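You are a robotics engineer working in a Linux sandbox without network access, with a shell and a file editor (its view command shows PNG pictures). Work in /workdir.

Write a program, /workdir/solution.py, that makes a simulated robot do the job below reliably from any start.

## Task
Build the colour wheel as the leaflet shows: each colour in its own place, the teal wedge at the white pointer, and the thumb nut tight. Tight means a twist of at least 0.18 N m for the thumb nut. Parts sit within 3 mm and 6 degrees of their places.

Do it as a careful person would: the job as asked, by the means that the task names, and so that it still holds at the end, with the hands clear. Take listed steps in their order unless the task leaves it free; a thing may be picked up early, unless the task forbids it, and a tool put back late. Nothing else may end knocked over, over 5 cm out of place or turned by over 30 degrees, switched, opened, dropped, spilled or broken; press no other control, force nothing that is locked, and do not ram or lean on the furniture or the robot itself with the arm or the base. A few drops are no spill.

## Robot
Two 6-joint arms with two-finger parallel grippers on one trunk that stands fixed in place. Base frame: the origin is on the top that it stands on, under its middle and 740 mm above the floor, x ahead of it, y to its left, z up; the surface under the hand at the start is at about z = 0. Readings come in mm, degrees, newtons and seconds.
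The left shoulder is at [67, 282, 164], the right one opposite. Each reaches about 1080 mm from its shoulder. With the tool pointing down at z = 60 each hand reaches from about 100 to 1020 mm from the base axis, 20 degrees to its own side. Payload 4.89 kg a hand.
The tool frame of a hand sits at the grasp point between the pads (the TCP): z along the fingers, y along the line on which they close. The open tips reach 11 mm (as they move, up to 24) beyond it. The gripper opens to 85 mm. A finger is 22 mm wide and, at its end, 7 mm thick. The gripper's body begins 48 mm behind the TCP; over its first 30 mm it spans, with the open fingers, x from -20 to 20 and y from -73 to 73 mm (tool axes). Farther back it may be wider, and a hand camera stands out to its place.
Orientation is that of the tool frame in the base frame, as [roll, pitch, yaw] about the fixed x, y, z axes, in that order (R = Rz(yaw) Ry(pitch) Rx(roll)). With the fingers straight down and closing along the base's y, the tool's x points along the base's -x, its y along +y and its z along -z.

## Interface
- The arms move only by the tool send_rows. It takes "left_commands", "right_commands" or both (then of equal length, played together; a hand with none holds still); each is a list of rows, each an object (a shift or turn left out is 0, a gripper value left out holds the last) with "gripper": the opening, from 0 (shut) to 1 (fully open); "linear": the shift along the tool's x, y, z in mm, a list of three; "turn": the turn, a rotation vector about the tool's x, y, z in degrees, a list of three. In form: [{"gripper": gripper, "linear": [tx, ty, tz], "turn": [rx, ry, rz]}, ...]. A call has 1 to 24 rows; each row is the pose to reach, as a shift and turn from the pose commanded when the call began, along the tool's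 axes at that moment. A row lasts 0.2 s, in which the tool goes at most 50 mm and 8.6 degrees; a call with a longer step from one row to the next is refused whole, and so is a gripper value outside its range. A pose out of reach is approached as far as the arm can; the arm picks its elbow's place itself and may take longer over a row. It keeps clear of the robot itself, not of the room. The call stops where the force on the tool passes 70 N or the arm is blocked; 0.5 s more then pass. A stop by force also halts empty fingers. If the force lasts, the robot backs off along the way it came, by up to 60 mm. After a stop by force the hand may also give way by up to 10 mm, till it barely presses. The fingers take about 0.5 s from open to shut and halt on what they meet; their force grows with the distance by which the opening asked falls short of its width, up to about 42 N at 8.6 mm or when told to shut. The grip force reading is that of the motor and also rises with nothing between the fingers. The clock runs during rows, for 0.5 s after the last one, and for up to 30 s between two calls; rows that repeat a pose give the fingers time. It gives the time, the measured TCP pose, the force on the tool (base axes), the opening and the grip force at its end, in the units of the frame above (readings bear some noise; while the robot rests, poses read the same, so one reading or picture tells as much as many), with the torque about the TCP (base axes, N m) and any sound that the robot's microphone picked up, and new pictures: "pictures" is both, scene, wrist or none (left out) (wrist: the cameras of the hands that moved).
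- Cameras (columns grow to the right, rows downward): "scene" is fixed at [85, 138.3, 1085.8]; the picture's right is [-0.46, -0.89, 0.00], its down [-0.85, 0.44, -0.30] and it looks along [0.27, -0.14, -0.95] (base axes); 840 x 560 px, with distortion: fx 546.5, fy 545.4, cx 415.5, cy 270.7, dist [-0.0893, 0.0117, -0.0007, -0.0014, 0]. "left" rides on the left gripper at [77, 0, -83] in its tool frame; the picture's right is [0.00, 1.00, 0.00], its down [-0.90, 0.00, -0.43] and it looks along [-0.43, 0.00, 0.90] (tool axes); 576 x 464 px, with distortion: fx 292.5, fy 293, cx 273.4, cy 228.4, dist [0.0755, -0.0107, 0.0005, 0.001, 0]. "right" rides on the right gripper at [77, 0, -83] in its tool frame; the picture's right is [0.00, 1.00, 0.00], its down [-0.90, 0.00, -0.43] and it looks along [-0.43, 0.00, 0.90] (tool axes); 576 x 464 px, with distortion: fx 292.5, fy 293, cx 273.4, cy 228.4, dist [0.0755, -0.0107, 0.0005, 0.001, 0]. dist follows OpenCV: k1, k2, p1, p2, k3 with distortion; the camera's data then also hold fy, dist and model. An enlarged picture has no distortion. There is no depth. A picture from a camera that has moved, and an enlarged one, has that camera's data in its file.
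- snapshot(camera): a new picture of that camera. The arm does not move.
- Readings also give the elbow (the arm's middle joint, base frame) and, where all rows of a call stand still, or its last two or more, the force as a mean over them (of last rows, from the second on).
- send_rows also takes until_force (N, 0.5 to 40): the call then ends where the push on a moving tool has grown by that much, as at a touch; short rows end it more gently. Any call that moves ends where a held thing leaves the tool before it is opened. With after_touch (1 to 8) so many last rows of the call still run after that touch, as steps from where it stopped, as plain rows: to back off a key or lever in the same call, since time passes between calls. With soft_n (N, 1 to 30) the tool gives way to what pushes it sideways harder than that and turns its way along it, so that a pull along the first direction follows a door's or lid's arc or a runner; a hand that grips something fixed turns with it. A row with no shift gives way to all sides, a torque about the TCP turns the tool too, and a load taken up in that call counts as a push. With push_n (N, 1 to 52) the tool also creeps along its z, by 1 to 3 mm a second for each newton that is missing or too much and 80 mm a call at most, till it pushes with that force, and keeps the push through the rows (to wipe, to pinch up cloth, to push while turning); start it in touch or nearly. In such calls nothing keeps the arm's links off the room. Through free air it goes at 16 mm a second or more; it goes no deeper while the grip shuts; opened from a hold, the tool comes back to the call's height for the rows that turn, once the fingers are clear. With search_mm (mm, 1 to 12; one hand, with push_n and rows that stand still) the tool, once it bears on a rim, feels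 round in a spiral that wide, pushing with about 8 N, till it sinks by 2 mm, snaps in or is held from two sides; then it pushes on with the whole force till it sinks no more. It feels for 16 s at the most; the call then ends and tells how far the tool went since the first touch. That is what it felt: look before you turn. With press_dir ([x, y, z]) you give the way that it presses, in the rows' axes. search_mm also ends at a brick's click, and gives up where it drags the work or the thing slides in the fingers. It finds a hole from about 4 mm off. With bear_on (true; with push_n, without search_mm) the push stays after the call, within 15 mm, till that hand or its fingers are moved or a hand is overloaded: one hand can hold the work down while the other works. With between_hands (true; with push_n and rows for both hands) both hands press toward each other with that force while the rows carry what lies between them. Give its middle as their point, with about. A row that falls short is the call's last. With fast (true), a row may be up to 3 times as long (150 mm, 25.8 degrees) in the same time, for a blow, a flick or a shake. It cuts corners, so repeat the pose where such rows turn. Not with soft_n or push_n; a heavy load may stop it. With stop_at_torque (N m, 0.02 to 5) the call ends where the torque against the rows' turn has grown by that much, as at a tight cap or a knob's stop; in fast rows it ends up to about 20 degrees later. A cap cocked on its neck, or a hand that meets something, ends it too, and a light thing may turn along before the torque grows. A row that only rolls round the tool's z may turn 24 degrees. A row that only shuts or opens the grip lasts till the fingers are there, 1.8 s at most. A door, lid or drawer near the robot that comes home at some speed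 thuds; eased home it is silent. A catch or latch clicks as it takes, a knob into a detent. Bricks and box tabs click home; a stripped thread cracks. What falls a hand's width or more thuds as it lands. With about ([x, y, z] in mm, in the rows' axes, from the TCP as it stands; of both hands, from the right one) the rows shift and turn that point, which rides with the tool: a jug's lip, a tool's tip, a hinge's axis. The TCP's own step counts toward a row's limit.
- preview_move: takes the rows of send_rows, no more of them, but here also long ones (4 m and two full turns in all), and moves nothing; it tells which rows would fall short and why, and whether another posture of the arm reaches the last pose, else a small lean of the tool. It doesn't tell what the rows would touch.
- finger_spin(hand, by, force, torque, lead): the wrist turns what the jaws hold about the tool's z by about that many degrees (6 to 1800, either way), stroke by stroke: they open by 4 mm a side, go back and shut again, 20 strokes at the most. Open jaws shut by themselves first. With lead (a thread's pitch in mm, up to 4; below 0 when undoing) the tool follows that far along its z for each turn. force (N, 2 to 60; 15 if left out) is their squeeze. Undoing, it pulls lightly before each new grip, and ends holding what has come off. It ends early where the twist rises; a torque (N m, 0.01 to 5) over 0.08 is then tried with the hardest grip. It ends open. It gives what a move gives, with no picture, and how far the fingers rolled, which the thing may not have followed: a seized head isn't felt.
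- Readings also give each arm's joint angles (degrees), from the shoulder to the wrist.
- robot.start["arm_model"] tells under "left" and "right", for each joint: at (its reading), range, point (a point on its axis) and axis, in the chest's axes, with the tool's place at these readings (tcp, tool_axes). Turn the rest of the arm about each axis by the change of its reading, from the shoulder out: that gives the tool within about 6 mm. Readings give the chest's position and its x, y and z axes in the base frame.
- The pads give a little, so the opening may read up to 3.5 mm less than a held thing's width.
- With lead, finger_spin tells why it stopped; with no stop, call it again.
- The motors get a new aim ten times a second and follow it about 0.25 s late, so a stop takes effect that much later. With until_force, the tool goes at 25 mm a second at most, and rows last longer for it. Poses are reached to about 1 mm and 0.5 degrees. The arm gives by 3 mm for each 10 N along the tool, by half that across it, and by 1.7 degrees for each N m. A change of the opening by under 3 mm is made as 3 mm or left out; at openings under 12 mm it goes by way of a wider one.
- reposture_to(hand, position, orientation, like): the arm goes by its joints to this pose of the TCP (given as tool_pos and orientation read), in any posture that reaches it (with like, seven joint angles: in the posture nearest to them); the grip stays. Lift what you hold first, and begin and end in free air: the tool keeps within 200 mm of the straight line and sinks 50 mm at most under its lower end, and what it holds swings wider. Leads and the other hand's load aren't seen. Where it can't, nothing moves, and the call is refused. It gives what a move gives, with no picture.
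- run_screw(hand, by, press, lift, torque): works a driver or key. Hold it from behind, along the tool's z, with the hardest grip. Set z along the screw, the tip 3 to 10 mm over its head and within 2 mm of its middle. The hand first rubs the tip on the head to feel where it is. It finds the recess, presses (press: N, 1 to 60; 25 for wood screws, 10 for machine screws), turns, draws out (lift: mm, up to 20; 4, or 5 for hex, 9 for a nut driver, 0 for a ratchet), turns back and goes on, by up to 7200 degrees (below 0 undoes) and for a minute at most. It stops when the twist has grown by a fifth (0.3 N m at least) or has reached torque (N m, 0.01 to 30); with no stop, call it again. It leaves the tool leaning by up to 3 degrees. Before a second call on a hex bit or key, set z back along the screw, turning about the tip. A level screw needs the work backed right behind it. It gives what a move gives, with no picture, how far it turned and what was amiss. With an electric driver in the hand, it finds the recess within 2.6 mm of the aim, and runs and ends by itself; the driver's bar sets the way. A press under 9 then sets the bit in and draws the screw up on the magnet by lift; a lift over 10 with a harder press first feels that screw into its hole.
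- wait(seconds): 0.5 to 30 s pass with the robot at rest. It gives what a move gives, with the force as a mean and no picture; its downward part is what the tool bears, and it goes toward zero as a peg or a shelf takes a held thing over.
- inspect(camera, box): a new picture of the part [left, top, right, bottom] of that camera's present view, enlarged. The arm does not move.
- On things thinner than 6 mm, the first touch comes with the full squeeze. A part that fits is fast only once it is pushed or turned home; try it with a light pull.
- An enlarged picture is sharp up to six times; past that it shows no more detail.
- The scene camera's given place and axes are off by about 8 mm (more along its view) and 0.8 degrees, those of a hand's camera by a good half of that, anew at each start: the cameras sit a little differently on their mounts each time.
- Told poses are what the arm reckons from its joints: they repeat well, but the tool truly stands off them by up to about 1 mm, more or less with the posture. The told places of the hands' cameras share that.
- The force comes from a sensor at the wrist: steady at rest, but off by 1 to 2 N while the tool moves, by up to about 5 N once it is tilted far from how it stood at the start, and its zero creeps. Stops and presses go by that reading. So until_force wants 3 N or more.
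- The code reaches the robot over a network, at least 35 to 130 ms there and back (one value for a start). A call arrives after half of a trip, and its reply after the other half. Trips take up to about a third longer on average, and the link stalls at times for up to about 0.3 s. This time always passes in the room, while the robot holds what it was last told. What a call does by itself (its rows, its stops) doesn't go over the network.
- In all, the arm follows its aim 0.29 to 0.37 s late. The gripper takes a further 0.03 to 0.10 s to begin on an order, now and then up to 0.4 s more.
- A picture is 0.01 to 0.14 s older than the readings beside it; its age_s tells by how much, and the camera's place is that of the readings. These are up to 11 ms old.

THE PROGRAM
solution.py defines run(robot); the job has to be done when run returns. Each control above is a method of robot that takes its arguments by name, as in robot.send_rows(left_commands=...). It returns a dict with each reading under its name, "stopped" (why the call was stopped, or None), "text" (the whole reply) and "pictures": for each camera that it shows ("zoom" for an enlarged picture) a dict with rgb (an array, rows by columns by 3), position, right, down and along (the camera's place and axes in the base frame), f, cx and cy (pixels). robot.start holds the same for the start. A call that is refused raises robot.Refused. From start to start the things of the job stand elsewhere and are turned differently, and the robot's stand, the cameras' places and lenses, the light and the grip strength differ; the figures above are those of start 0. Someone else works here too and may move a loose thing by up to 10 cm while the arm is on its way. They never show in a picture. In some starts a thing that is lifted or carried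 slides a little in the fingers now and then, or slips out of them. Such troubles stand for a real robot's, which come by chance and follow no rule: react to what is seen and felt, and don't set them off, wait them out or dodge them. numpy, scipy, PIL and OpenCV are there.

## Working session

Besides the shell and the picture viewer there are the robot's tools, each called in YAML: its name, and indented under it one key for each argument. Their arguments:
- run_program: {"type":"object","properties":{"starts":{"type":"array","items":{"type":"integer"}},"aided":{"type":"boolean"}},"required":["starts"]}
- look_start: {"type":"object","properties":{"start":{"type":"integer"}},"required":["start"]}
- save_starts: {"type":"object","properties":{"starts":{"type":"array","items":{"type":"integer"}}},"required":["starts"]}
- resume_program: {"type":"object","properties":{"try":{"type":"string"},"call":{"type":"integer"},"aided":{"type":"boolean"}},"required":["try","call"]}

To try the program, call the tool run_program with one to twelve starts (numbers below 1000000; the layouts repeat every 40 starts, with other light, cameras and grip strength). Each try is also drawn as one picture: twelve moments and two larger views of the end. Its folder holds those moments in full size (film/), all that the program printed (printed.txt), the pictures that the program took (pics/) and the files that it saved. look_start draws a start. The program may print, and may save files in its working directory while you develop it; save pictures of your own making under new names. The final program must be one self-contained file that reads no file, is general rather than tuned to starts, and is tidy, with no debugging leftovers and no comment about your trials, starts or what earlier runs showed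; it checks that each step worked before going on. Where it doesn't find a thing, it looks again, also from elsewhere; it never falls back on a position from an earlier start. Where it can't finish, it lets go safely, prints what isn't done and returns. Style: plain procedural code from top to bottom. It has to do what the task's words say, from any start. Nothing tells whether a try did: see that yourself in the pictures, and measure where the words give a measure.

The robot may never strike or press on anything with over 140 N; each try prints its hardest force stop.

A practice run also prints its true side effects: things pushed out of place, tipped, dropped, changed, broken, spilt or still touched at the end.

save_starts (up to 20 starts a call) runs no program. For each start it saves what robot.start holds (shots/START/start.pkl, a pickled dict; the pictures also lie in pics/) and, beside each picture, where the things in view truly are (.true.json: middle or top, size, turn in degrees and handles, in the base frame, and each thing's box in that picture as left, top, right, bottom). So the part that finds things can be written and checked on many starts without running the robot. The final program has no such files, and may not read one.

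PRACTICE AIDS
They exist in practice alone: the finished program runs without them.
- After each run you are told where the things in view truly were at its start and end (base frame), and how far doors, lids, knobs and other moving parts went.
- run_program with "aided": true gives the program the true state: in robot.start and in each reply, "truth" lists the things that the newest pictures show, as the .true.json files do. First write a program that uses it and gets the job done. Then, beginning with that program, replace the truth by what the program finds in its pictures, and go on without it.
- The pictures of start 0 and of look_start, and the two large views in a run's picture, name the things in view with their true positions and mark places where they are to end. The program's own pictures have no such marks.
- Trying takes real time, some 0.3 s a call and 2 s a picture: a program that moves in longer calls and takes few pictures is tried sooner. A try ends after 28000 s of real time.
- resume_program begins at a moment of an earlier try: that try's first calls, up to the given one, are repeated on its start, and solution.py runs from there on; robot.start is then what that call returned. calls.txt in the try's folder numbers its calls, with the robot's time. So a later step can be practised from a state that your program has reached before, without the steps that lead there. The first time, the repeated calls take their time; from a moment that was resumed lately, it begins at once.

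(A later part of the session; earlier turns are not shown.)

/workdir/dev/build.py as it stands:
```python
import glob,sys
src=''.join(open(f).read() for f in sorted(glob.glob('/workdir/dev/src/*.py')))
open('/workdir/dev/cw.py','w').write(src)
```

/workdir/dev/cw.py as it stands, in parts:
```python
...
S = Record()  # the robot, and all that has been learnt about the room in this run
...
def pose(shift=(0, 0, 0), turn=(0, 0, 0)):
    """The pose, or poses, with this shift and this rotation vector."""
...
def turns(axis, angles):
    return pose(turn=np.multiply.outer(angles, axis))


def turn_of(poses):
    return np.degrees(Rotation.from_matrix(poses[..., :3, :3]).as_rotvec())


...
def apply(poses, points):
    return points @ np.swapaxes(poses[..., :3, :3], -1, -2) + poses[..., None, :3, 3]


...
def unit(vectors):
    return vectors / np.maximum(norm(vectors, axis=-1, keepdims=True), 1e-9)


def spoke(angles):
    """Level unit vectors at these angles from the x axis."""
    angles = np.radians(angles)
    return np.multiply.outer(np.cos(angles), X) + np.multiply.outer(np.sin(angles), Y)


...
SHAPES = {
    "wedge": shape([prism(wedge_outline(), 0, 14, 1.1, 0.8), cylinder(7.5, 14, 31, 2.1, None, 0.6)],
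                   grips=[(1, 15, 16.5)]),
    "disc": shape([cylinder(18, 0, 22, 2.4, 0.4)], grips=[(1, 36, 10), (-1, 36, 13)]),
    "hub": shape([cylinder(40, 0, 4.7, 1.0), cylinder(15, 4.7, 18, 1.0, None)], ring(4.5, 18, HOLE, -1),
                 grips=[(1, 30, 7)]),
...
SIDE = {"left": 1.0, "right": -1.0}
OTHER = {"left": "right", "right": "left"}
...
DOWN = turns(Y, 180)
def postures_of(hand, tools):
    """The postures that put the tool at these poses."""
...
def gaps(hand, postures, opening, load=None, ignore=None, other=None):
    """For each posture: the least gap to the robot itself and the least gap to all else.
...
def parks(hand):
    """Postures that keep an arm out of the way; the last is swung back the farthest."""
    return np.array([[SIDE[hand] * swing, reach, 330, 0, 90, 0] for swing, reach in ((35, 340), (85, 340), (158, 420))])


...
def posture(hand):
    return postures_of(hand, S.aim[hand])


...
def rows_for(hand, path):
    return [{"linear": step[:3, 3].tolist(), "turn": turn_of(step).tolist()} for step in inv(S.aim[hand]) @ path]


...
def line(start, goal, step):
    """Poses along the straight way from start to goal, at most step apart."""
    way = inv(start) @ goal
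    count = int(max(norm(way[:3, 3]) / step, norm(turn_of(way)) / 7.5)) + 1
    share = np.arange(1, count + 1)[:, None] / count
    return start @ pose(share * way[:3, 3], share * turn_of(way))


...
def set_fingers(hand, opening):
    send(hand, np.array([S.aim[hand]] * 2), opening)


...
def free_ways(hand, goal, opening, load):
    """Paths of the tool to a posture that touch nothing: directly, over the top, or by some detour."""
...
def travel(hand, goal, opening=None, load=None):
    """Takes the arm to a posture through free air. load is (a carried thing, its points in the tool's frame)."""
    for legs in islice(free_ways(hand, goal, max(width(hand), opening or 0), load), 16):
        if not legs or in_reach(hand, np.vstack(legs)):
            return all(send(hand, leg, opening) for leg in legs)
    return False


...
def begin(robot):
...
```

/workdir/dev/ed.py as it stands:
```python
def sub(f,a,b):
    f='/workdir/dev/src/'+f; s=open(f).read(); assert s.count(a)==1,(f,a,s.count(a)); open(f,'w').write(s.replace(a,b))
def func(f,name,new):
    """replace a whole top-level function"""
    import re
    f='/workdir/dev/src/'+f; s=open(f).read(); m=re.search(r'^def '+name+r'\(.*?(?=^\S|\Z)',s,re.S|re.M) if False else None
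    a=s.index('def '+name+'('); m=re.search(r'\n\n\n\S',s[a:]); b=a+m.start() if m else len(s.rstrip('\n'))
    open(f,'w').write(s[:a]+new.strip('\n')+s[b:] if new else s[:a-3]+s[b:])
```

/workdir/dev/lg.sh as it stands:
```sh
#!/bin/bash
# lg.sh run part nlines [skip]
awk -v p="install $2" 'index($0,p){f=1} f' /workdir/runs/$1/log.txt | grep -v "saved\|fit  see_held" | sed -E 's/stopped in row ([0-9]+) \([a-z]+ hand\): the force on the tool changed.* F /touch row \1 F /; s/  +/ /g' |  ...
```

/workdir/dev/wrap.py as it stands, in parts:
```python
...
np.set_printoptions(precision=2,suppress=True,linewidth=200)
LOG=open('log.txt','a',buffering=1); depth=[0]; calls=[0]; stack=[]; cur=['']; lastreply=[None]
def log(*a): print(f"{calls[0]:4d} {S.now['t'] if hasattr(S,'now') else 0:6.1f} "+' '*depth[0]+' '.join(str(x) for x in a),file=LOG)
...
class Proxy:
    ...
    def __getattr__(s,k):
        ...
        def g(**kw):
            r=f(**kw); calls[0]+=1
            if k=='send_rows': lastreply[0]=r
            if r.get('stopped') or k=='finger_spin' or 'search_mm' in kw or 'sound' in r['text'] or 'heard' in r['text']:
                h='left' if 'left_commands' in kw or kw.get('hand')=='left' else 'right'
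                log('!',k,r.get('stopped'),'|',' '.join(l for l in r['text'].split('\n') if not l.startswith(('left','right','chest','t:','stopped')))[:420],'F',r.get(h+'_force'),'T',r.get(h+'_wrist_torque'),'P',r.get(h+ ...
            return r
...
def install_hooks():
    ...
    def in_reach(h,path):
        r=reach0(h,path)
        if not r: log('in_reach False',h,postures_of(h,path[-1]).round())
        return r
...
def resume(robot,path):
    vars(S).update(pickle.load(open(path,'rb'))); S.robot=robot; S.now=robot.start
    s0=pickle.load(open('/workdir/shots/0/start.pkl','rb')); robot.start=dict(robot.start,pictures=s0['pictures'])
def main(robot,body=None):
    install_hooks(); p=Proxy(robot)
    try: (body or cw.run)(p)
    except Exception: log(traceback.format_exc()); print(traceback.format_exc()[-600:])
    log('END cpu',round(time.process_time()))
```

```bash
cd /workdir/dev; echo == 20; W=200 ./lg.sh 021_start20 white 45; echo == 0;  W=200 ./lg.sh 021_start0 grey 45
```

```text
== 20
 803 587.7 install white disc
 803 587.7 spot white disc [180.7 407.6 18. ] 210 170
 807 591.8 = detect [disc[181.7 407.9 18. ]t90 s0.87 c[ 37. -13. -18.]] cpu1.2
 807 591.8 = spot True cpu1.4
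 807 591.8 = plan_grasp None 
 807 591.8 spot white disc [181.7 407.9 18. ] 210 170
 811 597.6 = detect [disc[181.1 407.7 18. ]t90 s0.72 c[ 29. -12. -16.]] cpu1.1
 811 597.6 = spot True cpu1.3
 811 597.6 = plan_grasp None 
 811 597.6 spot white disc [181.1 407.7 18. ] 210 170
 815 601.9 = detect [disc[181.2 407.3 18. ]t90 s0.76 c[ 38. -13. -15.]] 
 815 601.9 = spot True cpu1.1
 815 601.9 = plan_grasp None 
 815 601.9 spot white disc [181.2 407.3 18. ] 210 170
 819 607.1 = detect [disc[181.1 407.7 18. ]t90 s0.71 c[ 43. -14. -17.]] cpu1.0
 819 607.1 = spot True cpu1.2
 819 607.1 = plan_grasp None 
 819 607.1 spot white disc [181.1 407.7 18. ] 210 170
 823 611.2 = detect [disc[181.5 408.1 18. ]t90 s0.62 c[ 44. -13. -16.]] 
 823 611.2 = spot True 
 823 611.2 = plan_grasp None 
 823 611.2 spot white disc [181.5 408.1 18. ] 210 170
 827 615.8 = detect [disc[180.8 408. 18. ]t90 s0.78 c[ 51. -14. -17.]] 
 827 615.8 = spot True cpu1.0
 827 615.8 = plan_grasp None 
 827 615.8 spot white disc [180.8 408. 18. ] 210 170
 831 622.0 = detect [disc[181.2 407.9 18. ]t90 s0.76 c[ 45. -14. -17.]] cpu1.1
 831 622.0 = spot True cpu1.3
 831 622.0 = plan_grasp None 
 831 622.0 spot white disc [181.2 407.9 18. ] 210 170
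 835 626.3 = detect [disc[182.5 406.6 21. ]t69 s0.50 c[ 37. -9. -19.]] cpu1.3
 835 626.3 = spot True cpu1.5
 835 626.3 = plan_grasp plan(left cost 51 rest None w36 lean 25 U[ 11. 136. 35. 41. 111. 3.]) 
 835 626.3 take white disc plan(left cost 51 rest None w36 lean 25 U[ 11. 136. 35. 41. 111. 3
 839 631.7 fit 103 take disc s0.42 d [-1.44 -0.84 2.33] r [ 8.5 18. 10.6]
 839 631.7 = take False 
 839 631.7 spot white disc [182.5 406.6 21. ] 210 170
 840 631.7 in_reach False left [ 18. 134. 125. 7. 103. -163.]
 841 631.7 in_reach False left [ 18. 134. 125. 7. 103. -163.]
 842 631.7 in_reach False left [ 18. 134. 125. 7. 103. -163.]
 843 631.7 in_reach False left [ 18. 134. 125. 7. 103. -163.]
 844 631.7 in_reach False left [ 18. 134. 125. 7. 103. -163.]
 845 631.7 in_reach False left [ 18. 134. 125. 7. 103. -163.]
 846 631.7 in_reach False left [ 18. 134. 125. 7. 103. -163.]
 847 631.7 in_reach False left [ 18. 134. 125. 7. 103. -163.]
== 0
 919 742.9 install grey disc
 919 742.9 spot grey disc [ 523.5 -131.9 23.6] 210 170
 923 746.5 = detect [] cpu1.1
 923 746.5 = detect [] 
 923 746.5 = spot False cpu1.5
 923 746.5 spot grey disc [ 523.5 -131.9 23.6] 360 380
 927 751.0 = detect [disc[524.5 -5.2 23.7]t79 s0.42 c[ 23. -11. -15.], disc[522.2 -50.7 43.1]t77 s0.40 c[ 19. -11. -15.]] 
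 927 751.0 = detect [disc[451.7 -56.9 35.4]t0 s0.95 c[-70. 7. -7.]] 
 927 751.0 = spot False cpu1.1
 927 751.0 spot grey disc [ 523.5 -131.9 23.6] 360 380
 931 756.0 = detect [disc[ 526.7 -109.8 18. ]t90 s0.51 c[ 1. -11. -14.], disc[526.7 -53.2 30. ]t90 s0.40 c[ 15. -10. -14.]] 
 931 756.0 = detect [] 
 931 756.0 = spot True cpu1.1
 931 756.0 spot grey disc [ 526.7 -109.8 18. ] 210 170
 935 760.7 = detect [] cpu1.1
 935 760.7 = detect [] 
 935 760.7 = spot False cpu1.5
 935 760.7 spot grey disc [ 406.5 -160.3 20. ] 360 380
 939 765.7 = detect [disc[524.7 -4.7 15.4]t62 s0.58 c[ 15. -11. -16.], disc[ 471.2 -262.3 10.3]t19 s0.49 c[ 29. -13. -10.]] 
 939 765.7 = detect [disc[443.4 -62.1 63.2]t32 s0.65 c[-36. 19. 14.], disc[266.2 -63.9 66.1]t32 s0.66 c[-30. 18. 10.]] 
 939 765.7 = spot True cpu1.1
 939 765.7 spot grey disc [524.7 -4.7 15.4] 210 170
 943 770.2 = detect [disc[527. 6.8 9. ]t79 s0.36 c[ 12. -12. -16.], disc[524.2 -46.9 23.9]t79 s0.35 c[ 14. -11. -16.], disc[524. 68.6 21.2]t102 s0.37 c[ 11. -12. -16.]] 
 943 770.2 = detect [] 
 943 770.2 = spot True cpu1.5
 943 770.2 = plan_grasp None 
 943 770.2 spot grey disc [527. 6.8 9. ] 210 170
 947 776.5 = detect [disc[524.2 -31.8 20.7]t72 s0.38 c[ 22. -11. -15.], disc[524.3 -69.4 20.5]t72 s0.39 c[ 24. -11. -15.]] cpu1.3
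 947 776.5 = detect [] 
 947 776.5 = spot False cpu1.7
 947 776.5 spot grey disc [527. 6.8 9. ] 360 380
 951 781.2 = detect [disc[526.6 -59.4 36.6]t99 s0.38 c[ 19. -10. -13.]] 
 951 781.2 = detect [] 
 951 781.2 = detect [] 
 951 781.2 = spot False cpu1.1
 951 781.2 spot grey disc [527. 6.8 9. ] 360 380
 955 787.5 = detect [disc[532.3 140.4 30. ]t90 s0.52 c[ 17. -10. -12.], disc[ 529.2 -126.9 18. ]t90 s0.43 c[ 12. -10. -13.]] 
 955 787.5 = detect [disc[452.8 134. 53.9]t9 s0.81 c[ 32. -13. -15.], disc[460.5 -45.7 72.4]t32 s0.69 c[-16. 15. 6.]] 
 955 787.5 = detect [] 
 955 787.5 = spot True cpu1.7
 955 787.5 spot grey disc [532.3 140.4 30. ] 210 170
 959 792.5 = detect [disc[527.8 139.4 13.5]t116 s0.41 c[-11. -11. -15.], disc[530.4 72.6 18. ]t116 s0.37 c[ -2. -11. -14.]] 
 959 792.5 = detect [] 
 959 792.5 = spot True cpu1.0
 959 792.5 = plan_grasp None 
```

```bash
cd /workdir/dev; sed -i 's/| tail -n +/| awk '"'"'{k=$3 $4 $5 $6 $7; if($3=="in_reach" \&\& k==p) next; p=k; print}'"'"' | tail -n +/' lg.sh; cat lg.sh; for s in 2 7 11; do echo == $s; W=170 ./lg.sh 021_start$s thumb 42; done
```

```text
#!/bin/bash
# lg.sh run part nlines [skip]
awk -v p="install $2" 'index($0,p){f=1} f' /workdir/runs/$1/log.txt | grep -v "saved\|fit  see_held" | sed -E 's/stopped in row ([0-9]+) \([a-z]+ hand\): the force on the tool changed.* F /touch row \1 F /; s/  +/ /g' | awk '{k=$3 $4 $5 $6 $7; if($3=="in_reach" && k==p) next; p=k; print}' | tail -n +${4:-1} | head -${3:-40} | cut -c1-${W:-170}
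== 2
1177 1017.1 install thumb nut
1177 1017.1 spot thumb nut [ 147.4 -343.9 13.4] 210 170
1181 1021.5 = detect [nut[ 208.5 -328.2 24.1]t84 s0.54 c[ 0. -1. 0.]] 
1181 1021.5 = spot False 
1181 1021.5 spot thumb nut [ 147.4 -343.9 13.4] 360 380
1185 1025.1 = detect [nut[ 147.1 -344.2 5.6]t13 s0.91 c[ 23. -15. -7.]] 
1185 1025.1 = spot True 
1185 1025.1 spot thumb nut [ 147.1 -344.2 5.6] 210 170
1186 1025.1 in_reach False left [-53. 651. 84. -9. 43. -87.]
1201 1025.1 = travel False 
1202 1025.1 in_reach False left [-60. 685. 100. -9. 59. -62.]
1217 1025.1 = travel False 
1218 1025.1 in_reach False left [ -53. 655. 84. -9. 43. -117.]
1233 1025.1 = travel False 
1234 1025.1 in_reach False left [ -69. 691. 100. -30. 79. -102.]
1249 1025.1 = travel False 
1249 1025.1 = spot False cpu2.9
1249 1025.1 spot thumb nut [ 147.4 -343.9 13.4] 360 380
1253 1036.2 = detect [nut[ 147.4 -343.8 13.5]t180 s0.74 c[-5. 4. 26.]] 
1253 1036.2 = spot True 
1253 1036.2 spot thumb nut [ 147.4 -343.8 13.5] 210 170
1254 1036.2 in_reach False left [-53. 651. 92. -9. 43. -87.]
1269 1036.2 = travel False 
1270 1036.2 in_reach False left [-60. 685. 108. -9. 59. -62.]
1285 1036.2 = travel False 
1286 1036.2 in_reach False left [ -53. 655. 92. -9. 43. -117.]
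1301 1036.2 = travel False 
1302 1036.2 in_reach False left [ -69. 691. 107. -30. 79. -102.]
1317 1036.2 = travel False 
1317 1036.2 = spot False cpu3.0
1317 1036.2 spot thumb nut [ 224.2 -340.4 20. ] 360 380
1318 1036.2 in_reach False left [ -56. 603. 247. -27. 73. -151.]
1333 1036.2 = travel False 
1334 1036.2 in_reach False left [ -56. 603. 247. -27. 73. -120.]
1349 1036.2 = travel False 
1353 1051.0 = detect [] 
1353 1051.0 = spot False cpu2.5
1353 1051.0 spot thumb nut [ 114.1 -430.3 20. ] 360 380
1353 1051.0 = spot False 
1353 1051.0 spot thumb nut [ 114.3 -250.3 20. ] 360 380
1357 1055.0 = detect [nut[ 147.5 -343.7 13.5]t180 s0.75 c[-5. 4. 25.]] 
1357 1055.0 = detect [] 
== 7
1153 1041.0 install thumb nut
1153 1041.0 spot thumb nut [404.5 418.8 20. ] 360 380
1157 1045.7 = detect [] 
1157 1045.7 = spot False 
1157 1045.7 spot thumb nut [224.5 418.5 20. ] 360 380
1161 1051.6 = detect [] 
1161 1051.6 = spot False 
1161 1051.6 spot thumb nut [404.8 238.8 20. ] 360 380
1165 1055.9 = detect [] 
1165 1055.9 = detect [] 
1165 1055.9 = spot False 
1165 1055.9 spot thumb nut [224.8 238.5 20. ] 360 380
1169 1060.0 = detect [nut[206.8 227.9 22.4]t98 s0.58 c[ 4. -1. -0.]] 
1169 1060.0 = detect [nut[250.8 137.7 74.3]t25 s0.72 c[ 4. 5. 31.]] 
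1169 1060.0 = spot True cpu1.1
1169 1060.0 spot thumb nut [250.8 137.7 74.3] 210 170
1173 1064.1 = detect [] 
1173 1064.1 = detect [nut[253.9 135.1 60.4]t0 s0.56 c[-2. 5. 31.], nut[229.1 131.8 55.2]t107 s0.58 c[-26. 14. 7.]] 
1173 1064.1 = spot True cpu1.2
1173 1064.1 = plan_grasp plan(left cost 6 rest None w30 lean 0 U[-33. 318. 85. -0. 90. -38.]) 
1173 1064.1 take thumb nut plan(left cost 6 rest None w30 lean 0 U[-33. 318. 85. -0. 90. -38.]
1177 1068.8 fit 171 take nut s0.55 d [ 0.32 -0.58 -0.07] r [ 0. -0. 0.3]
1181 1074.7 holds False 0.0 30
1183 1077.8 = take False 
1183 1077.8 spot thumb nut [254.2 134.5 60.3] 210 170
1187 1082.4 = detect [] 
1187 1082.4 = detect [nut[258.7 129.6 60.5]t0 s0.57 c[ 2. 4. 31.]] 
1187 1082.4 = spot True cpu1.4
1187 1082.4 = plan_grasp plan(left cost 5 rest None w30 lean 0 U[ -33. 325. 86. 0. 90. -126.]) 
1187 1082.4 take thumb nut plan(left cost 5 rest None w30 lean 0 U[ -33. 325. 86. 0. 90. 
1191 1086.4 fit 174 take nut s0.63 d [ 0.68 -0.11 -0.05] r [ 0. -0. 0.6]
1195 1092.5 holds False 0.0 30
1197 1095.7 = take False 
1197 1095.7 spot thumb nut [259.4 129.5 60.5] 210 170
1201 1098.9 = detect [] 
1201 1098.9 = detect [nut[263.7 132. 60.8]t0 s0.74 c[33. -3. 25.]] 
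1201 1098.9 = spot True cpu1.3
1201 1098.9 = plan_grasp plan(left cost 20 rest None w30 lean 0 U[-32. 326. 86. 0. 90. 60.]) 
1201 1098.9 take thumb nut plan(left cost 20 rest None w30 lean 0 U[-32. 326. 86. 0. 90. 60.
1202 1098.9 in_reach False left [-32. 326. 156. 0. 90. 60.]
1217 1098.9 = travel False 
1217 1098.9 = take False 
== 11
1035 879.6 install thumb nut
1035 879.6 spot thumb nut [ 153.5 -369.7 13.5] 210 170
1039 884.2 = detect [nut[ 153.3 -368.8 13.5]t180 s0.84 c[-37. 6. 27.]] 
1039 884.2 = spot True 
1039 884.2 = plan_grasp plan(left cost 356 rest 90 w18 lean 130 U[-59. 722. 37. 1. 40. -89.]) 
1039 884.2 take thumb nut plan(left cost 356 rest 90 w18 lean 130 U[-59. 722. 37. 1. 40. -89
1043 889.2 fit 145 take nut s0.82 d [ 0.51 -0.05 0.54] r [-0. 0.1 0.3]
1044 889.2 in_reach False left [-59. 722. 62. 0. 40. -90.]
1044 889.2 = take False 
1044 889.2 spot thumb nut [ 153.3 -368.8 13.5] 210 170
1048 891.9 = detect [nut[ 153.9 -368.9 13.5]t180 s0.84 c[-24. 5. 28.]] 
1048 891.9 = spot True 
1048 891.9 = plan_grasp plan(left cost 364 rest 90 w18 lean 142 U[-62. 738. 39. -2. 52. 87.]) 
1048 891.9 take thumb nut plan(left cost 364 rest 90 w18 lean 142 U[-62. 738. 39. -2. 52. 87
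1053 900.3 fit 147 take nut s0.82 d [-0.06 -0.33 0.66] r [0. 0. 0.7]
1054 900.3 in_reach False left [-62. 738. 64. -2. 52. 86.]
1054 900.3 = take False 
1054 900.3 spot thumb nut [ 153.9 -368.9 13.5] 210 170
1058 905.9 = detect [nut[ 153.1 -368.9 13.5]t180 s0.83 c[-30. 5. 27.]] 
1058 905.9 = spot True cpu1.0
1058 905.9 = plan_grasp plan(left cost 383 rest 90 w18 lean 142 U[-63. 740. 39. -19. 57. 58.]) 
1058 905.9 take thumb nut plan(left cost 383 rest 90 w18 lean 142 U[-63. 740. 39. -19. 57. 58
1062 912.7 fit 149 take nut s0.84 d [ 0.02 -0.52 0.44] r [0. 0. 0.4]
1063 912.7 in_reach False left [-63. 741. 64. -20. 57. 57.]
1063 912.7 = take False 
1063 912.7 spot thumb nut [ 153.1 -368.9 13.5] 210 170
1067 918.5 = detect [nut[ 154. -369.1 13.5]t180 s0.84 c[-42. 6. 27.]] 
1067 918.5 = spot True 
1067 918.5 = plan_grasp plan(left cost 365 rest 90 w18 lean 130 U[ -60. 726. 37. -29. 47. -129.]) 
1067 918.5 take thumb nut plan(left cost 365 rest 90 w18 lean 130 U[ -60. 726. 37. -29. 47
1071 923.1 fit 151 take nut s0.84 d [-0.51 0.57 0.67] r [-0.1 0. -0.5]
1072 923.1 in_reach False left [ -60. 725. 63. -28. 47. -128.]
1072 923.1 = take False 
1072 923.1 spot thumb nut [ 154. -369.1 13.5] 210 170
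1076 926.6 = detect [] 
1076 926.6 = spot False 
1076 926.6 spot thumb nut [ 154. -369.1 13.5] 360 380
1080 930.2 = detect [nut[ 153.6 -369.3 13.5]t180 s0.77 c[-36. 6. 26.]] 
1080 930.2 = spot True 
1080 930.2 spot thumb nut [ 153.6 -369.3 13.5] 210 170
1084 935.9 = detect [] 
1084 935.9 = spot False 
```

```bash
cd /workdir/dev; python3 - <<'E'
s=open('wrap.py').read()
s=s.replace("""            if k=='send_rows': lastreply[0]=r
""","""            if k=='send_rows': lastreply[0]=r
            if k=='preview_move': lastprev[0]=r['text']
""").replace("lastreply=[None]","lastreply=[None]; lastprev=['']")
s=s.replace("log('in_reach False',h,postures_of(h,path[-1]).round())","log('in_reach False',h,postures_of(h,path[-1]).round(),len(path),' '.join(lastprev[0].split('\\n'))[:600])")
open('wrap.py','w').write(s)
E
ls ../runs/021_start13 | head -12; sed -n 209,214p ../runs/021_start13/calls.txt | cut -c1-200
cat > ../solution.py <<'E'
import os,sys
os.environ.setdefault('OMP_NUM_THREADS','1'); os.environ.setdefault('OPENBLAS_NUM_THREADS','1')
sys.path.insert(0,'/workdir/dev')
import wrap, cw
from cw import *
def body(robot):
    wrap.resume(robot,'/workdir/runs/021_start13/ck_0211_put_in_teal_wedge.pkl')
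    h='left'; thing=S.things['teal wedge']
    print(S.now['left_joint angles'], posture(h).round())
    load = thing, apply(thing.held, SHAPES[thing.kind].corners[::3])
    goal=np.array([20,283,121,0,90,-55.])
    for legs in islice(free_ways(h,goal,15,load),3):
        path=np.vstack(legs)
        rows = rows_for(h, path[np.linspace(len(path) - 1, 0, min(len(path), 24)).round().astype(int)[::-1]])
        print(len(path),len(rows), robot.preview_move(left_commands=rows)['text'][:900])
def run(robot): wrap.main(robot,body)
E
```

```text
calls.txt
ck_0198_install_teal_wedge.pkl
ck_0211_put_in_teal_wedge.pkl
ck_0254_put_in_teal_wedge.pkl
ck_0297_put_in_teal_wedge.pkl
ck_0340_put_in_teal_wedge.pkl
ck_0403_put_in_teal_wedge.pkl
ck_0494_put_in_teal_wedge.pkl
ck_0585_put_in_teal_wedge.pkl
ck_0661_put_in_teal_wedge.pkl
ck_0725_put_in_teal_wedge.pkl
ck_0768_put_in_teal_wedge.pkl
209 145.5 s send_rows
210 146.8 s send_rows
211 148.8 s send_rows
212 149.0 s preview_move
213 149.1 s preview_move
214 149.2 s preview_move
```

resume_program:
  try: "021_start13"
  call: 211

```text
start 13: the program ran to its end; ended at 149 s after 3 calls; force stops 0; side effects: cw teal is still touched; picture: runs/022_start13/film.png
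truly, at the start (base frame, mm): teal wedge middle [134.0, 100.0, 24.0], turned 46.0 degrees; navy wedge middle [144.0, 585.0, 25.0], turned 133.0 degrees; plum wedge middle [308.0, 106.0, 28.0], turned -110.0 degrees; pink wedge middle [312.0, 580.0, 28.0], turned 90.0 degrees; red wedge middle [165.0, 208.0, 28.0], turned 167.0 degrees; coral wedge middle [398.0, 579.0, 28.0], turned 90.0 degrees; mustard wedge middle [308.0, 199.0, 28.0], turned -65.0 degrees; cream wedge middle [155.0, 723.0, 28.0], turned -12.0 degrees; brown wedge middle [421.0, 210.0, 28.0], turned 10.0 degrees; sage wedge middle [308.0, 675.0, 28.0], turned -80.0 degrees; white sample disc middle [305.0, 770.0, 23.0], turned -90.0 degrees; grey sample disc middle [238.0, 814.0, 23.0], turned -47.0 degrees; black sample disc middle [142.0, 827.0, 17.0], turned 52.0 degrees; gold sample disc middle [410.0, 675.0, 23.0], turned -90.0 degrees; hub plate middle [415.0, 90.0, 21.0], turned -90.0 degrees; steel washer middle [280.0, 5.0, 22.0], turned -90.0 degrees
truly, at the end (base frame, mm): navy wedge middle [144.0, 585.0, 25.0], turned 133.0 degrees; plum wedge middle [308.0, 106.0, 28.0], turned -110.0 degrees; pink wedge middle [312.0, 580.0, 28.0], turned 90.0 degrees; coral wedge middle [398.0, 579.0, 28.0], turned 90.0 degrees; mustard wedge middle [308.0, 199.0, 28.0], turned -65.0 degrees; cream wedge middle [155.0, 723.0, 28.0], turned -12.0 degrees; brown wedge middle [421.0, 210.0, 28.0], turned 10.0 degrees; sage wedge middle [308.0, 675.0, 28.0], turned -80.0 degrees; white sample disc middle [305.0, 770.0, 23.0], turned -90.0 degrees; grey sample disc middle [238.0, 814.0, 23.0], turned -47.0 degrees; black sample disc middle [142.0, 827.0, 17.0], turned 52.0 degrees; gold sample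 disc middle [410.0, 675.0, 23.0], turned -90.0 degrees; hub plate middle [415.0, 90.0, 21.0], turned -90.0 degrees; steel washer middle [280.0, 5.0, 22.0], turned -90.0 degrees; thumb nut middle [91.0, -48.0, 14.0], turned 74.0 degrees; oak drawer middle [320.0, -560.0, 53.0], turned -90.0 degrees
[57.9, -24.1, 0.0, 148.5, 137.9, 95.7, -92.6] [-58. 303. 119. -13.  96.  93.]
30 24 left hand would fall short: row 20, 21, 22, 23, 24 (row 20: joint 6 at its end (1 is at the shoulder); short by 7.0 mm and 163.0 degrees; another posture of the arm reaches the last pose)
32 24 left hand would fall short: row 20, 21, 22, 23, 24 (row 20: joint 6 at its end (1 is at the shoulder); short by 13.0 mm and 156.0 degrees; another posture of the arm reaches the last pose)
34 24 left hand would fall short: row 19, 20, 21, 22, 23, 24 (row 19: joint 6 at its end (1 is at the shoulder); short by 14.0 mm and 161.0 degrees; another posture of the arm reaches the last pose)
```

```bash
cd /workdir/dev; cat ed.py; python3 - <<'E'
from ed import *
func('b_arm','rows_for','''def rows_for(hand, path):
    """The rows that lead through these poses; a turn goes on past half a circle without a jump."""
    rows, turn = [], 0 * Z
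    for step in inv(S.aim[hand]) @ path:
        ways = turn_of(step) - np.outer((0, 360), unit(turn_of(step)))
        turn = ways[norm(ways - turn, axis=1).argmin()]
        rows.append({"linear": step[:3, 3].tolist(), "turn": turn.tolist()})
    return rows
''')
E
python3 build.py; grep -n "def rows_for" -A10 cw.py
cat > guard.py <<'E'
import pickle, numpy as np, cw, wrap
from cw import *
def body(robot):
    begin(robot)
    S.board=pose((2000,0,-1000))   # no room
    cw.room_gap=lambda p: p[...,2]+5
    dice=np.random.default_rng(int(abs(robot.start['pictures']['scene']['position'][0])*1000))
    out=[]
    h='left' if dice.random()<0.5 else 'right'; side=SIDE[h]
    travel(OTHER[h],parks(OTHER[h])[-1],85)
    for zone,centre,home in (('own',(60,420*side),(-20*side,380,300,0,90,0)),('other',(60,-420*side),(-60*side,650,300,0,90,0)),('post',(0,0),(-50*side,450,300,0,90,0))):
        for opening in (52,20):
            travel(h,np.array(home,float),opening); set_fingers(h,opening)
            n=0
            while n<(110 if zone!='post' else 40):
                ang=dice.uniform(-75,75); 
                lean=dice.choice([0,12,25,38,50])*spoke(dice.uniform(0,360))
                R=pose(turn=lean)@turns(Z,dice.uniform(0,360))@DOWN
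                z=dice.uniform(25,130) if dice.random()<0.75 else dice.uniform(130,280)
                if dice.random()<0.6:
                    tools=np.array([pose(np.r_[centre,z]+r*spoke(ang))@R for r in np.arange(330,40,-4.)])
                else:
                    r=dice.uniform(90,170); tools=np.array([pose(np.r_[centre,zz]+r*spoke(ang))@R for zz in np.arange(20,200,3.)])
                U=postures_of(h,tools); own,rest=gaps(h,U,opening)
                if (own<=-100).any() and np.argmax(own<=-100)<np.argmax(own<-12): continue
                if not (own<-12).any(): continue
                e=np.argmax(own<-12); 
                good=np.nonzero(own[:e]>45)[0]
                b=good[-1] if len(good) else 0
                if own[b]<18 or e-b<4 or rest[b]<0 or own[e]<=-100: continue
                legs=next(free_ways(h,U[b],opening,None),None)
                if not legs: continue
                p=np.vstack(legs); p=p[np.linspace(len(p)-1,0,min(len(p),8)).round().astype(int)[::-1]]
                probe=line(tools[b],tools[e],1e9)
                probe=np.array([pose((tools[e]-tools[b])[:3,3]*s)@tools[b] for s in np.arange(1,17)/16])
                path=np.vstack([p,probe])
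                try: text=robot.preview_move(**{h+'_commands':rows_for(h,path)})['text']
                except robot.Refused as x: text='REF '+str(x)
                out.append(dict(zone=zone,hand=h,opening=opening,path=path,lead=len(p),text=text,other=posture(OTHER[h]))); n+=1
            pickle.dump(out,open('guard.pkl','wb'))
E
cat > ../solution.py <<'E'
import os,sys
os.environ.setdefault('OMP_NUM_THREADS','1'); os.environ.setdefault('OPENBLAS_NUM_THREADS','1')
sys.path.insert(0,'/workdir/dev')
import wrap, guard
def run(robot): wrap.main(robot,guard.body)
E
```

```text
def sub(f,a,b):
    f='/workdir/dev/src/'+f; s=open(f).read(); assert s.count(a)==1,(f,a,s.count(a)); open(f,'w').write(s.replace(a,b))
def func(f,name,new):
    """replace a whole top-level function"""
    import re
    f='/workdir/dev/src/'+f; s=open(f).read(); m=re.search(r'^def '+name+r'\(.*?(?=^\S|\Z)',s,re.S|re.M) if False else None
    a=s.index('def '+name+'('); m=re.search(r'\n\n\n\S',s[a:]); b=a+m.start() if m else len(s.rstrip('\n'))
    open(f,'w').write(s[:a]+new.strip('\n')+s[b:] if new else s[:a-3]+s[b:])
339:def rows_for(hand, path):
340-    return [{"linear": step[:3, 3].tolist(), "turn": turn_of(step).tolist()} for step in inv(S.aim[hand]) @ path]
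341-
342-
343-def send(hand, path, opening=None, **options):
344-    """Moves the tool through these poses, one row each. Tells whether it got to the last."""
345-    for first in range(0, len(path), 21):
346-        piece = path[first:first + 21]
347-        rows = rows_for(hand, piece)
348-        if opening is not None:
349-            rows[0]["gripper"] = float(np.clip(opening / 85, 0, 1))Traceback (most recent call last):
  File "<stdin>", line 2, in <module>
  File "/workdir/dev/ed.py", line 6, in func
    f='/workdir/dev/src/'+f; s=open(f).read(); m=re.search(r'^def '+name+r'\(.*?(?=^\S|\Z)',s,re.S|re.M) if False else None
                               ~~~~^^^
FileNotFoundError: [Errno 2] No such file or directory: '/workdir/dev/src/b_arm'
```

run_program:
  starts: [0,2,11]

```text
start 0: the program ran to its end; ended at 123 s after 535 calls; force stops 0; side effects: none; picture: runs/023_start0/film.png
truly, at the start (base frame, mm): teal wedge middle [167.0, -248.0, 16.0], turned -100.0 degrees; navy wedge middle [226.0, 247.0, 28.0], turned 128.0 degrees; plum wedge middle [358.0, -244.0, 28.0], turned -110.0 degrees; pink wedge middle [362.0, 230.0, 28.0], turned 90.0 degrees; red wedge middle [185.0, -154.0, 21.0], turned -174.0 degrees; coral wedge middle [458.0, 230.0, 28.0], turned -90.0 degrees; mustard wedge middle [358.0, -151.0, 28.0], turned -65.0 degrees; cream wedge middle [212.0, 347.0, 28.0], turned 95.0 degrees; brown wedge middle [462.0, -150.0, 28.0], turned 90.0 degrees; sage wedge middle [358.0, 325.0, 28.0], turned -80.0 degrees; white sample disc middle [316.0, 480.0, 18.0], turned 171.0 degrees; grey sample disc middle [194.0, 438.0, 18.0], turned -33.0 degrees; black sample disc middle [445.0, 420.0, 23.0], turned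 -90.0 degrees; gold sample disc middle [460.0, 325.0, 23.0], turned -90.0 degrees; hub plate middle [465.0, -260.0, 21.0], turned -90.0 degrees; steel washer middle [330.0, -345.0, 22.0], turned -90.0 degrees
truly, at the end (base frame, mm): teal wedge middle [167.0, -248.0, 16.0], turned -100.0 degrees; navy wedge middle [226.0, 247.0, 28.0], turned 128.0 degrees; plum wedge middle [358.0, -244.0, 28.0], turned -110.0 degrees; pink wedge middle [362.0, 230.0, 28.0], turned 90.0 degrees; red wedge middle [185.0, -154.0, 21.0], turned -174.0 degrees; coral wedge middle [458.0, 230.0, 28.0], turned -90.0 degrees; mustard wedge middle [358.0, -151.0, 28.0], turned -65.0 degrees; cream wedge middle [212.0, 347.0, 28.0], turned 95.0 degrees; brown wedge middle [462.0, -150.0, 28.0], turned 90.0 degrees; sage wedge middle [358.0, 325.0, 28.0], turned -80.0 degrees; white sample disc middle [316.0, 480.0, 18.0], turned 171.0 degrees; grey sample disc middle [194.0, 438.0, 18.0], turned -33.0 degrees; black sample disc middle [445.0, 420.0, 23.0], turned -90.0 degrees; gold sample disc middle [460.0, 325.0, 23.0], turned -90.0 degrees; hub plate middle [465.0, -260.0, 21.0], turned -90.0 degrees; thumb nut middle [248.0, -368.0, 26.0], turned 96.0 degrees

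start 2: the program ran to its end; ended at 90 s after 535 calls; force stops 0; side effects: none; picture: runs/023_start2/film.png
truly, at the start (base frame, mm): teal wedge middle [183.0, -261.0, 16.0], turned 16.0 degrees; navy wedge middle [258.0, 229.0, 28.0], turned -65.0 degrees; plum wedge middle [358.0, -244.0, 28.0], turned -110.0 degrees; pink wedge middle [362.0, 230.0, 28.0], turned 90.0 degrees; red wedge middle [258.0, -150.0, 28.0], turned -80.0 degrees; coral wedge middle [458.0, 230.0, 28.0], turned -90.0 degrees; mustard wedge middle [358.0, -151.0, 28.0], turned -65.0 degrees; cream wedge middle [233.0, 343.0, 28.0], turned 81.0 degrees; brown wedge middle [462.0, -150.0, 28.0], turned 90.0 degrees; sage wedge middle [358.0, 325.0, 28.0], turned -80.0 degrees; white sample disc middle [355.0, 420.0, 23.0], turned -90.0 degrees; black sample disc middle [445.0, 420.0, 23.0], turned -90.0 degrees; gold sample disc middle [460.0, 325.0, 23.0], turned -90.0 degrees; hub plate middle [465.0, -260.0, 21.0], turned -90.0 degrees; steel washer middle [330.0, -345.0, 22.0], turned -90.0 degrees; thumb nut middle [148.0, -342.0, 14.0], turned 74.0 degrees
truly, at the end (base frame, mm): teal wedge middle [183.0, -261.0, 16.0], turned 16.0 degrees; navy wedge middle [258.0, 229.0, 28.0], turned -65.0 degrees; plum wedge middle [358.0, -244.0, 28.0], turned -110.0 degrees; pink wedge middle [362.0, 230.0, 28.0], turned 90.0 degrees; red wedge middle [258.0, -150.0, 28.0], turned -80.0 degrees; coral wedge middle [458.0, 230.0, 28.0], turned -90.0 degrees; mustard wedge middle [358.0, -151.0, 28.0], turned -65.0 degrees; cream wedge middle [233.0, 343.0, 28.0], turned 81.0 degrees; brown wedge middle [462.0, -150.0, 28.0], turned 90.0 degrees; sage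 wedge middle [358.0, 325.0, 28.0], turned -80.0 degrees; white sample disc middle [355.0, 420.0, 23.0], turned -90.0 degrees; grey sample disc middle [268.0, 479.0, 19.0], turned -135.0 degrees; black sample disc middle [445.0, 420.0, 23.0], turned -90.0 degrees; gold sample disc middle [460.0, 325.0, 23.0], turned -90.0 degrees; hub plate middle [465.0, -260.0, 21.0], turned -90.0 degrees; thumb nut middle [148.0, -342.0, 14.0], turned 74.0 degrees

start 11: the program ran to its end; ended at 105 s after 535 calls; force stops 0; side effects: none; picture: runs/023_start11/film.png
truly, at the start (base frame, mm): teal wedge middle [173.0, -249.0, 22.0], turned -90.0 degrees; navy wedge middle [258.0, 229.0, 28.0], turned -65.0 degrees; plum wedge middle [358.0, -244.0, 28.0], turned -110.0 degrees; pink wedge middle [362.0, 230.0, 28.0], turned 90.0 degrees; red wedge middle [247.0, -144.0, 28.0], turned 169.0 degrees; coral wedge middle [458.0, 230.0, 28.0], turned -90.0 degrees; mustard wedge middle [358.0, -151.0, 28.0], turned -65.0 degrees; cream wedge middle [234.0, 339.0, 28.0], turned 144.0 degrees; brown wedge middle [462.0, -150.0, 28.0], turned 90.0 degrees; sage wedge middle [358.0, 325.0, 28.0], turned -80.0 degrees; white sample disc middle [355.0, 420.0, 23.0], turned -90.0 degrees; grey sample disc middle [233.0, 452.0, 23.0], turned 129.0 degrees; black sample disc middle [445.0, 420.0, 23.0], turned -90.0 degrees; gold sample disc middle [460.0, 325.0, 23.0], turned -90.0 degrees; hub plate middle [465.0, -260.0, 21.0], turned -90.0 degrees; steel washer middle [330.0, -345.0, 22.0], turned -90.0 degrees
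truly, at the end (base frame, mm): teal wedge middle [173.0, -249.0, 22.0], turned -90.0 degrees; navy wedge middle [258.0, 229.0, 28.0], turned -65.0 degrees; plum wedge middle [358.0, -244.0, 28.0], turned -110.0 degrees; pink wedge middle [362.0, 230.0, 28.0], turned 90.0 degrees; red wedge middle [247.0, -144.0, 28.0], turned 169.0 degrees; coral wedge middle [458.0, 230.0, 28.0], turned -90.0 degrees; mustard wedge middle [358.0, -151.0, 28.0], turned -65.0 degrees; cream wedge middle [234.0, 339.0, 28.0], turned 144.0 degrees; brown wedge middle [462.0, -150.0, 28.0], turned 90.0 degrees; sage wedge middle [358.0, 325.0, 28.0], turned -80.0 degrees; white sample disc middle [355.0, 420.0, 23.0], turned -90.0 degrees; grey sample disc middle [233.0, 452.0, 23.0], turned 129.0 degrees; black sample disc middle [445.0, 420.0, 23.0], turned -90.0 degrees; gold sample disc middle [460.0, 325.0, 23.0], turned -90.0 degrees; hub plate middle [465.0, -260.0, 21.0], turned -90.0 degrees; thumb nut middle [153.0, -370.0, 14.0], turned 71.0 degrees
```

```bash
cd /workdir/dev; export OMP_NUM_THREADS=1 OPENBLAS_NUM_THREADS=1; python3 - <<'E'
from ed import *
func('b_arm.py','rows_for','''def rows_for(hand, path):
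    """The rows that lead through these poses; a turn goes on past half a circle without a jump."""
    rows, turn = [], 0 * Z
    for step in inv(S.aim[hand]) @ path:
        ways = turn_of(step) - np.outer((0, 360), unit(turn_of(step)))
        turn = ways[norm(ways - turn, axis=1).argmin()]
        rows.append({"linear": step[:3, 3].tolist(), "turn": turn.tolist()})
    return rows
''')
E
python3 build.py; python3 - <<'E'
import pickle,glob,re,collections
D=[d for f in glob.glob('../runs/023_*/guard.pkl') for d in pickle.load(open(f,'rb'))]
print(len(D),collections.Counter(d['hand'] for d in D))
c=collections.Counter(re.sub(r'[\d.]+','N',re.sub(r'row [\d, ]+\(','row (',d['text'])).replace('left','H').replace('right','H') for d in D)
for k,v in c.most_common(20): print(v,k[:260])
for d in D[:6]: print(d['lead'],d['text'][:250])
E
```

```text
1560 Counter({'right': 1560})
388 H hand would fall short: row (row N: the arm would meet the robot's body; short by N mm and N degrees; no clear posture reaches the last pose from here)
182 H hand would fall short: row (row N: the arm would meet the other arm; short by N mm and N degrees; no clear posture reaches the last pose from here)
179 H hand would fall short: row (row N: the arm would meet the other arm; short by N mm and N degrees; no clear posture reaches the last pose from here; it does with the tool turned by [N, N, N] degrees about the base axes)
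177 H hand would fall short: row (row N: the arm would meet the robot's body; short by N mm and N degrees; no clear posture reaches the last pose from here; it does with the tool turned by [-N, N, N] degrees about the base axes)
126 every row is in reach
95 H hand would fall short: row (row N: the arm would meet the robot's body; short by N mm and N degrees; no clear posture reaches the last pose from here; it does with the tool turned by [-N, -N, N] degrees about the base axes)
90 H hand would fall short: row (row N: the arm would meet the robot's body; short by N mm and N degrees; no clear posture reaches the last pose from here; it does with the tool turned by [N, N, N] degrees about the base axes)
70 H hand would fall short: row (row N: the arm would meet the other arm; short by N mm and N degrees; no clear posture reaches the last pose from here; it does with the tool turned by [N, N, -N] degrees about the base axes)
52 H hand would fall short: row (row N: the arm would meet the robot's body; short by N mm and N degrees; no clear posture reaches the last pose from here; it does with the tool turned by [-N, N, -N] degrees about the base axes)
48 H hand would fall short: row (row N: the arm would meet the other arm; short by N mm and N degrees; no clear posture reaches the last pose from here; it does with the tool turned by [-N, N, N] degrees about the base axes)
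27 H hand would fall short: row (row N: joint N at its end (N is at the shoulder); short by N mm and N degrees; no clear posture reaches the last pose from here; it does with the tool turned by [-N, N, N] degrees about the base axes)
26 H hand would fall short: row (row N: the arm would meet the robot's body; short by N mm and N degrees; no clear posture reaches the last pose from here; it does with the tool turned by [-N, -N, -N] degrees about the base axes)
17 H hand would fall short: row (row N: the arm would meet the robot's body; short by N mm and N degrees; no clear posture reaches the last pose from here; it does with the tool turned by [N, N, -N] degrees about the base axes)
17 H hand would fall short: row (row N: the arm would meet the other arm; short by N mm and N degrees; no clear posture reaches the last pose from here; it does with the tool turned by [N, -N, N] degrees about the base axes)
15 H hand would fall short: row (row N: joint N at its end (N is at the shoulder); short by N mm and N degrees; no clear posture reaches the last pose from here; it does with the tool turned by [N, N, N] degrees about the base axes)
15 H hand would fall short: row (row N: the arm would meet the other arm; short by N mm and N degrees; no clear posture reaches the last pose from here; it does with the tool turned by [-N, N, -N] degrees about the base axes)
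6 H hand would fall short: row (row N: joint N at its end (N is at the shoulder); short by N mm and N degrees; no clear posture reaches the last pose from here; it does with the tool turned by [-N, N, -N] degrees about the base axes)
5 H hand would fall short: row (row N: joint N at its end (N is at the shoulder); short by N mm and N degrees; no clear posture reaches the last pose from here)
5 H hand would fall short: row (row N: the arm would meet the robot's body; short by N mm and N degrees; another posture of the arm reaches the last pose)
5 H hand would fall short: row (row N: joint N at its end (N is at the shoulder); short by N mm and N degrees; no clear posture reaches the last pose from here; it does with the tool turned by [N, -N, N] degrees about the base axes)
8 right hand would fall short: row 12, 13, 14, 15, 16, 17, 18, 19, 20, 21, 22, 23, 24 (row 12: the arm would meet the robot's body; short by 5.0 mm and 0.0 degrees; no clear posture reaches the last pose from here)
8 right hand would fall short: row 8, 16, 17, 18, 19, 20, 21, 22, 23, 24 (row 8: the arm would meet the robot's body; short by 34.0 mm and 209.0 degrees; no clear posture reaches the last pose from here)
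8 right hand would fall short: row 20, 21, 22, 23, 24 (row 20: the arm would meet the robot's body; short by 5.0 mm and 0.0 degrees; no clear posture reaches the last pose from here)
8 right hand would fall short: row 17, 18, 19, 20, 21, 22, 23, 24 (row 17: the arm would meet the robot's body; short by 4.0 mm and 0.0 degrees; no clear posture reaches the last pose from here; it does with the tool turned by [-14.0, -6.0, 0.0] degree
8 right hand would fall short: row 18, 19, 20, 21, 22, 23, 24 (row 18: the arm would meet the robot's body; short by 4.0 mm and 0.0 degrees; no clear posture reaches the last pose from here; it does with the tool turned by [20.0, 21.0, -7.0] degrees ab
8 right hand would fall short: row 24 (row 24: the arm would meet the robot's body; short by 4.0 mm and 0.0 degrees; no clear posture reaches the last pose from here; it does with the tool turned by [1.0, 15.0, 0.0] degrees about the base axes)
```

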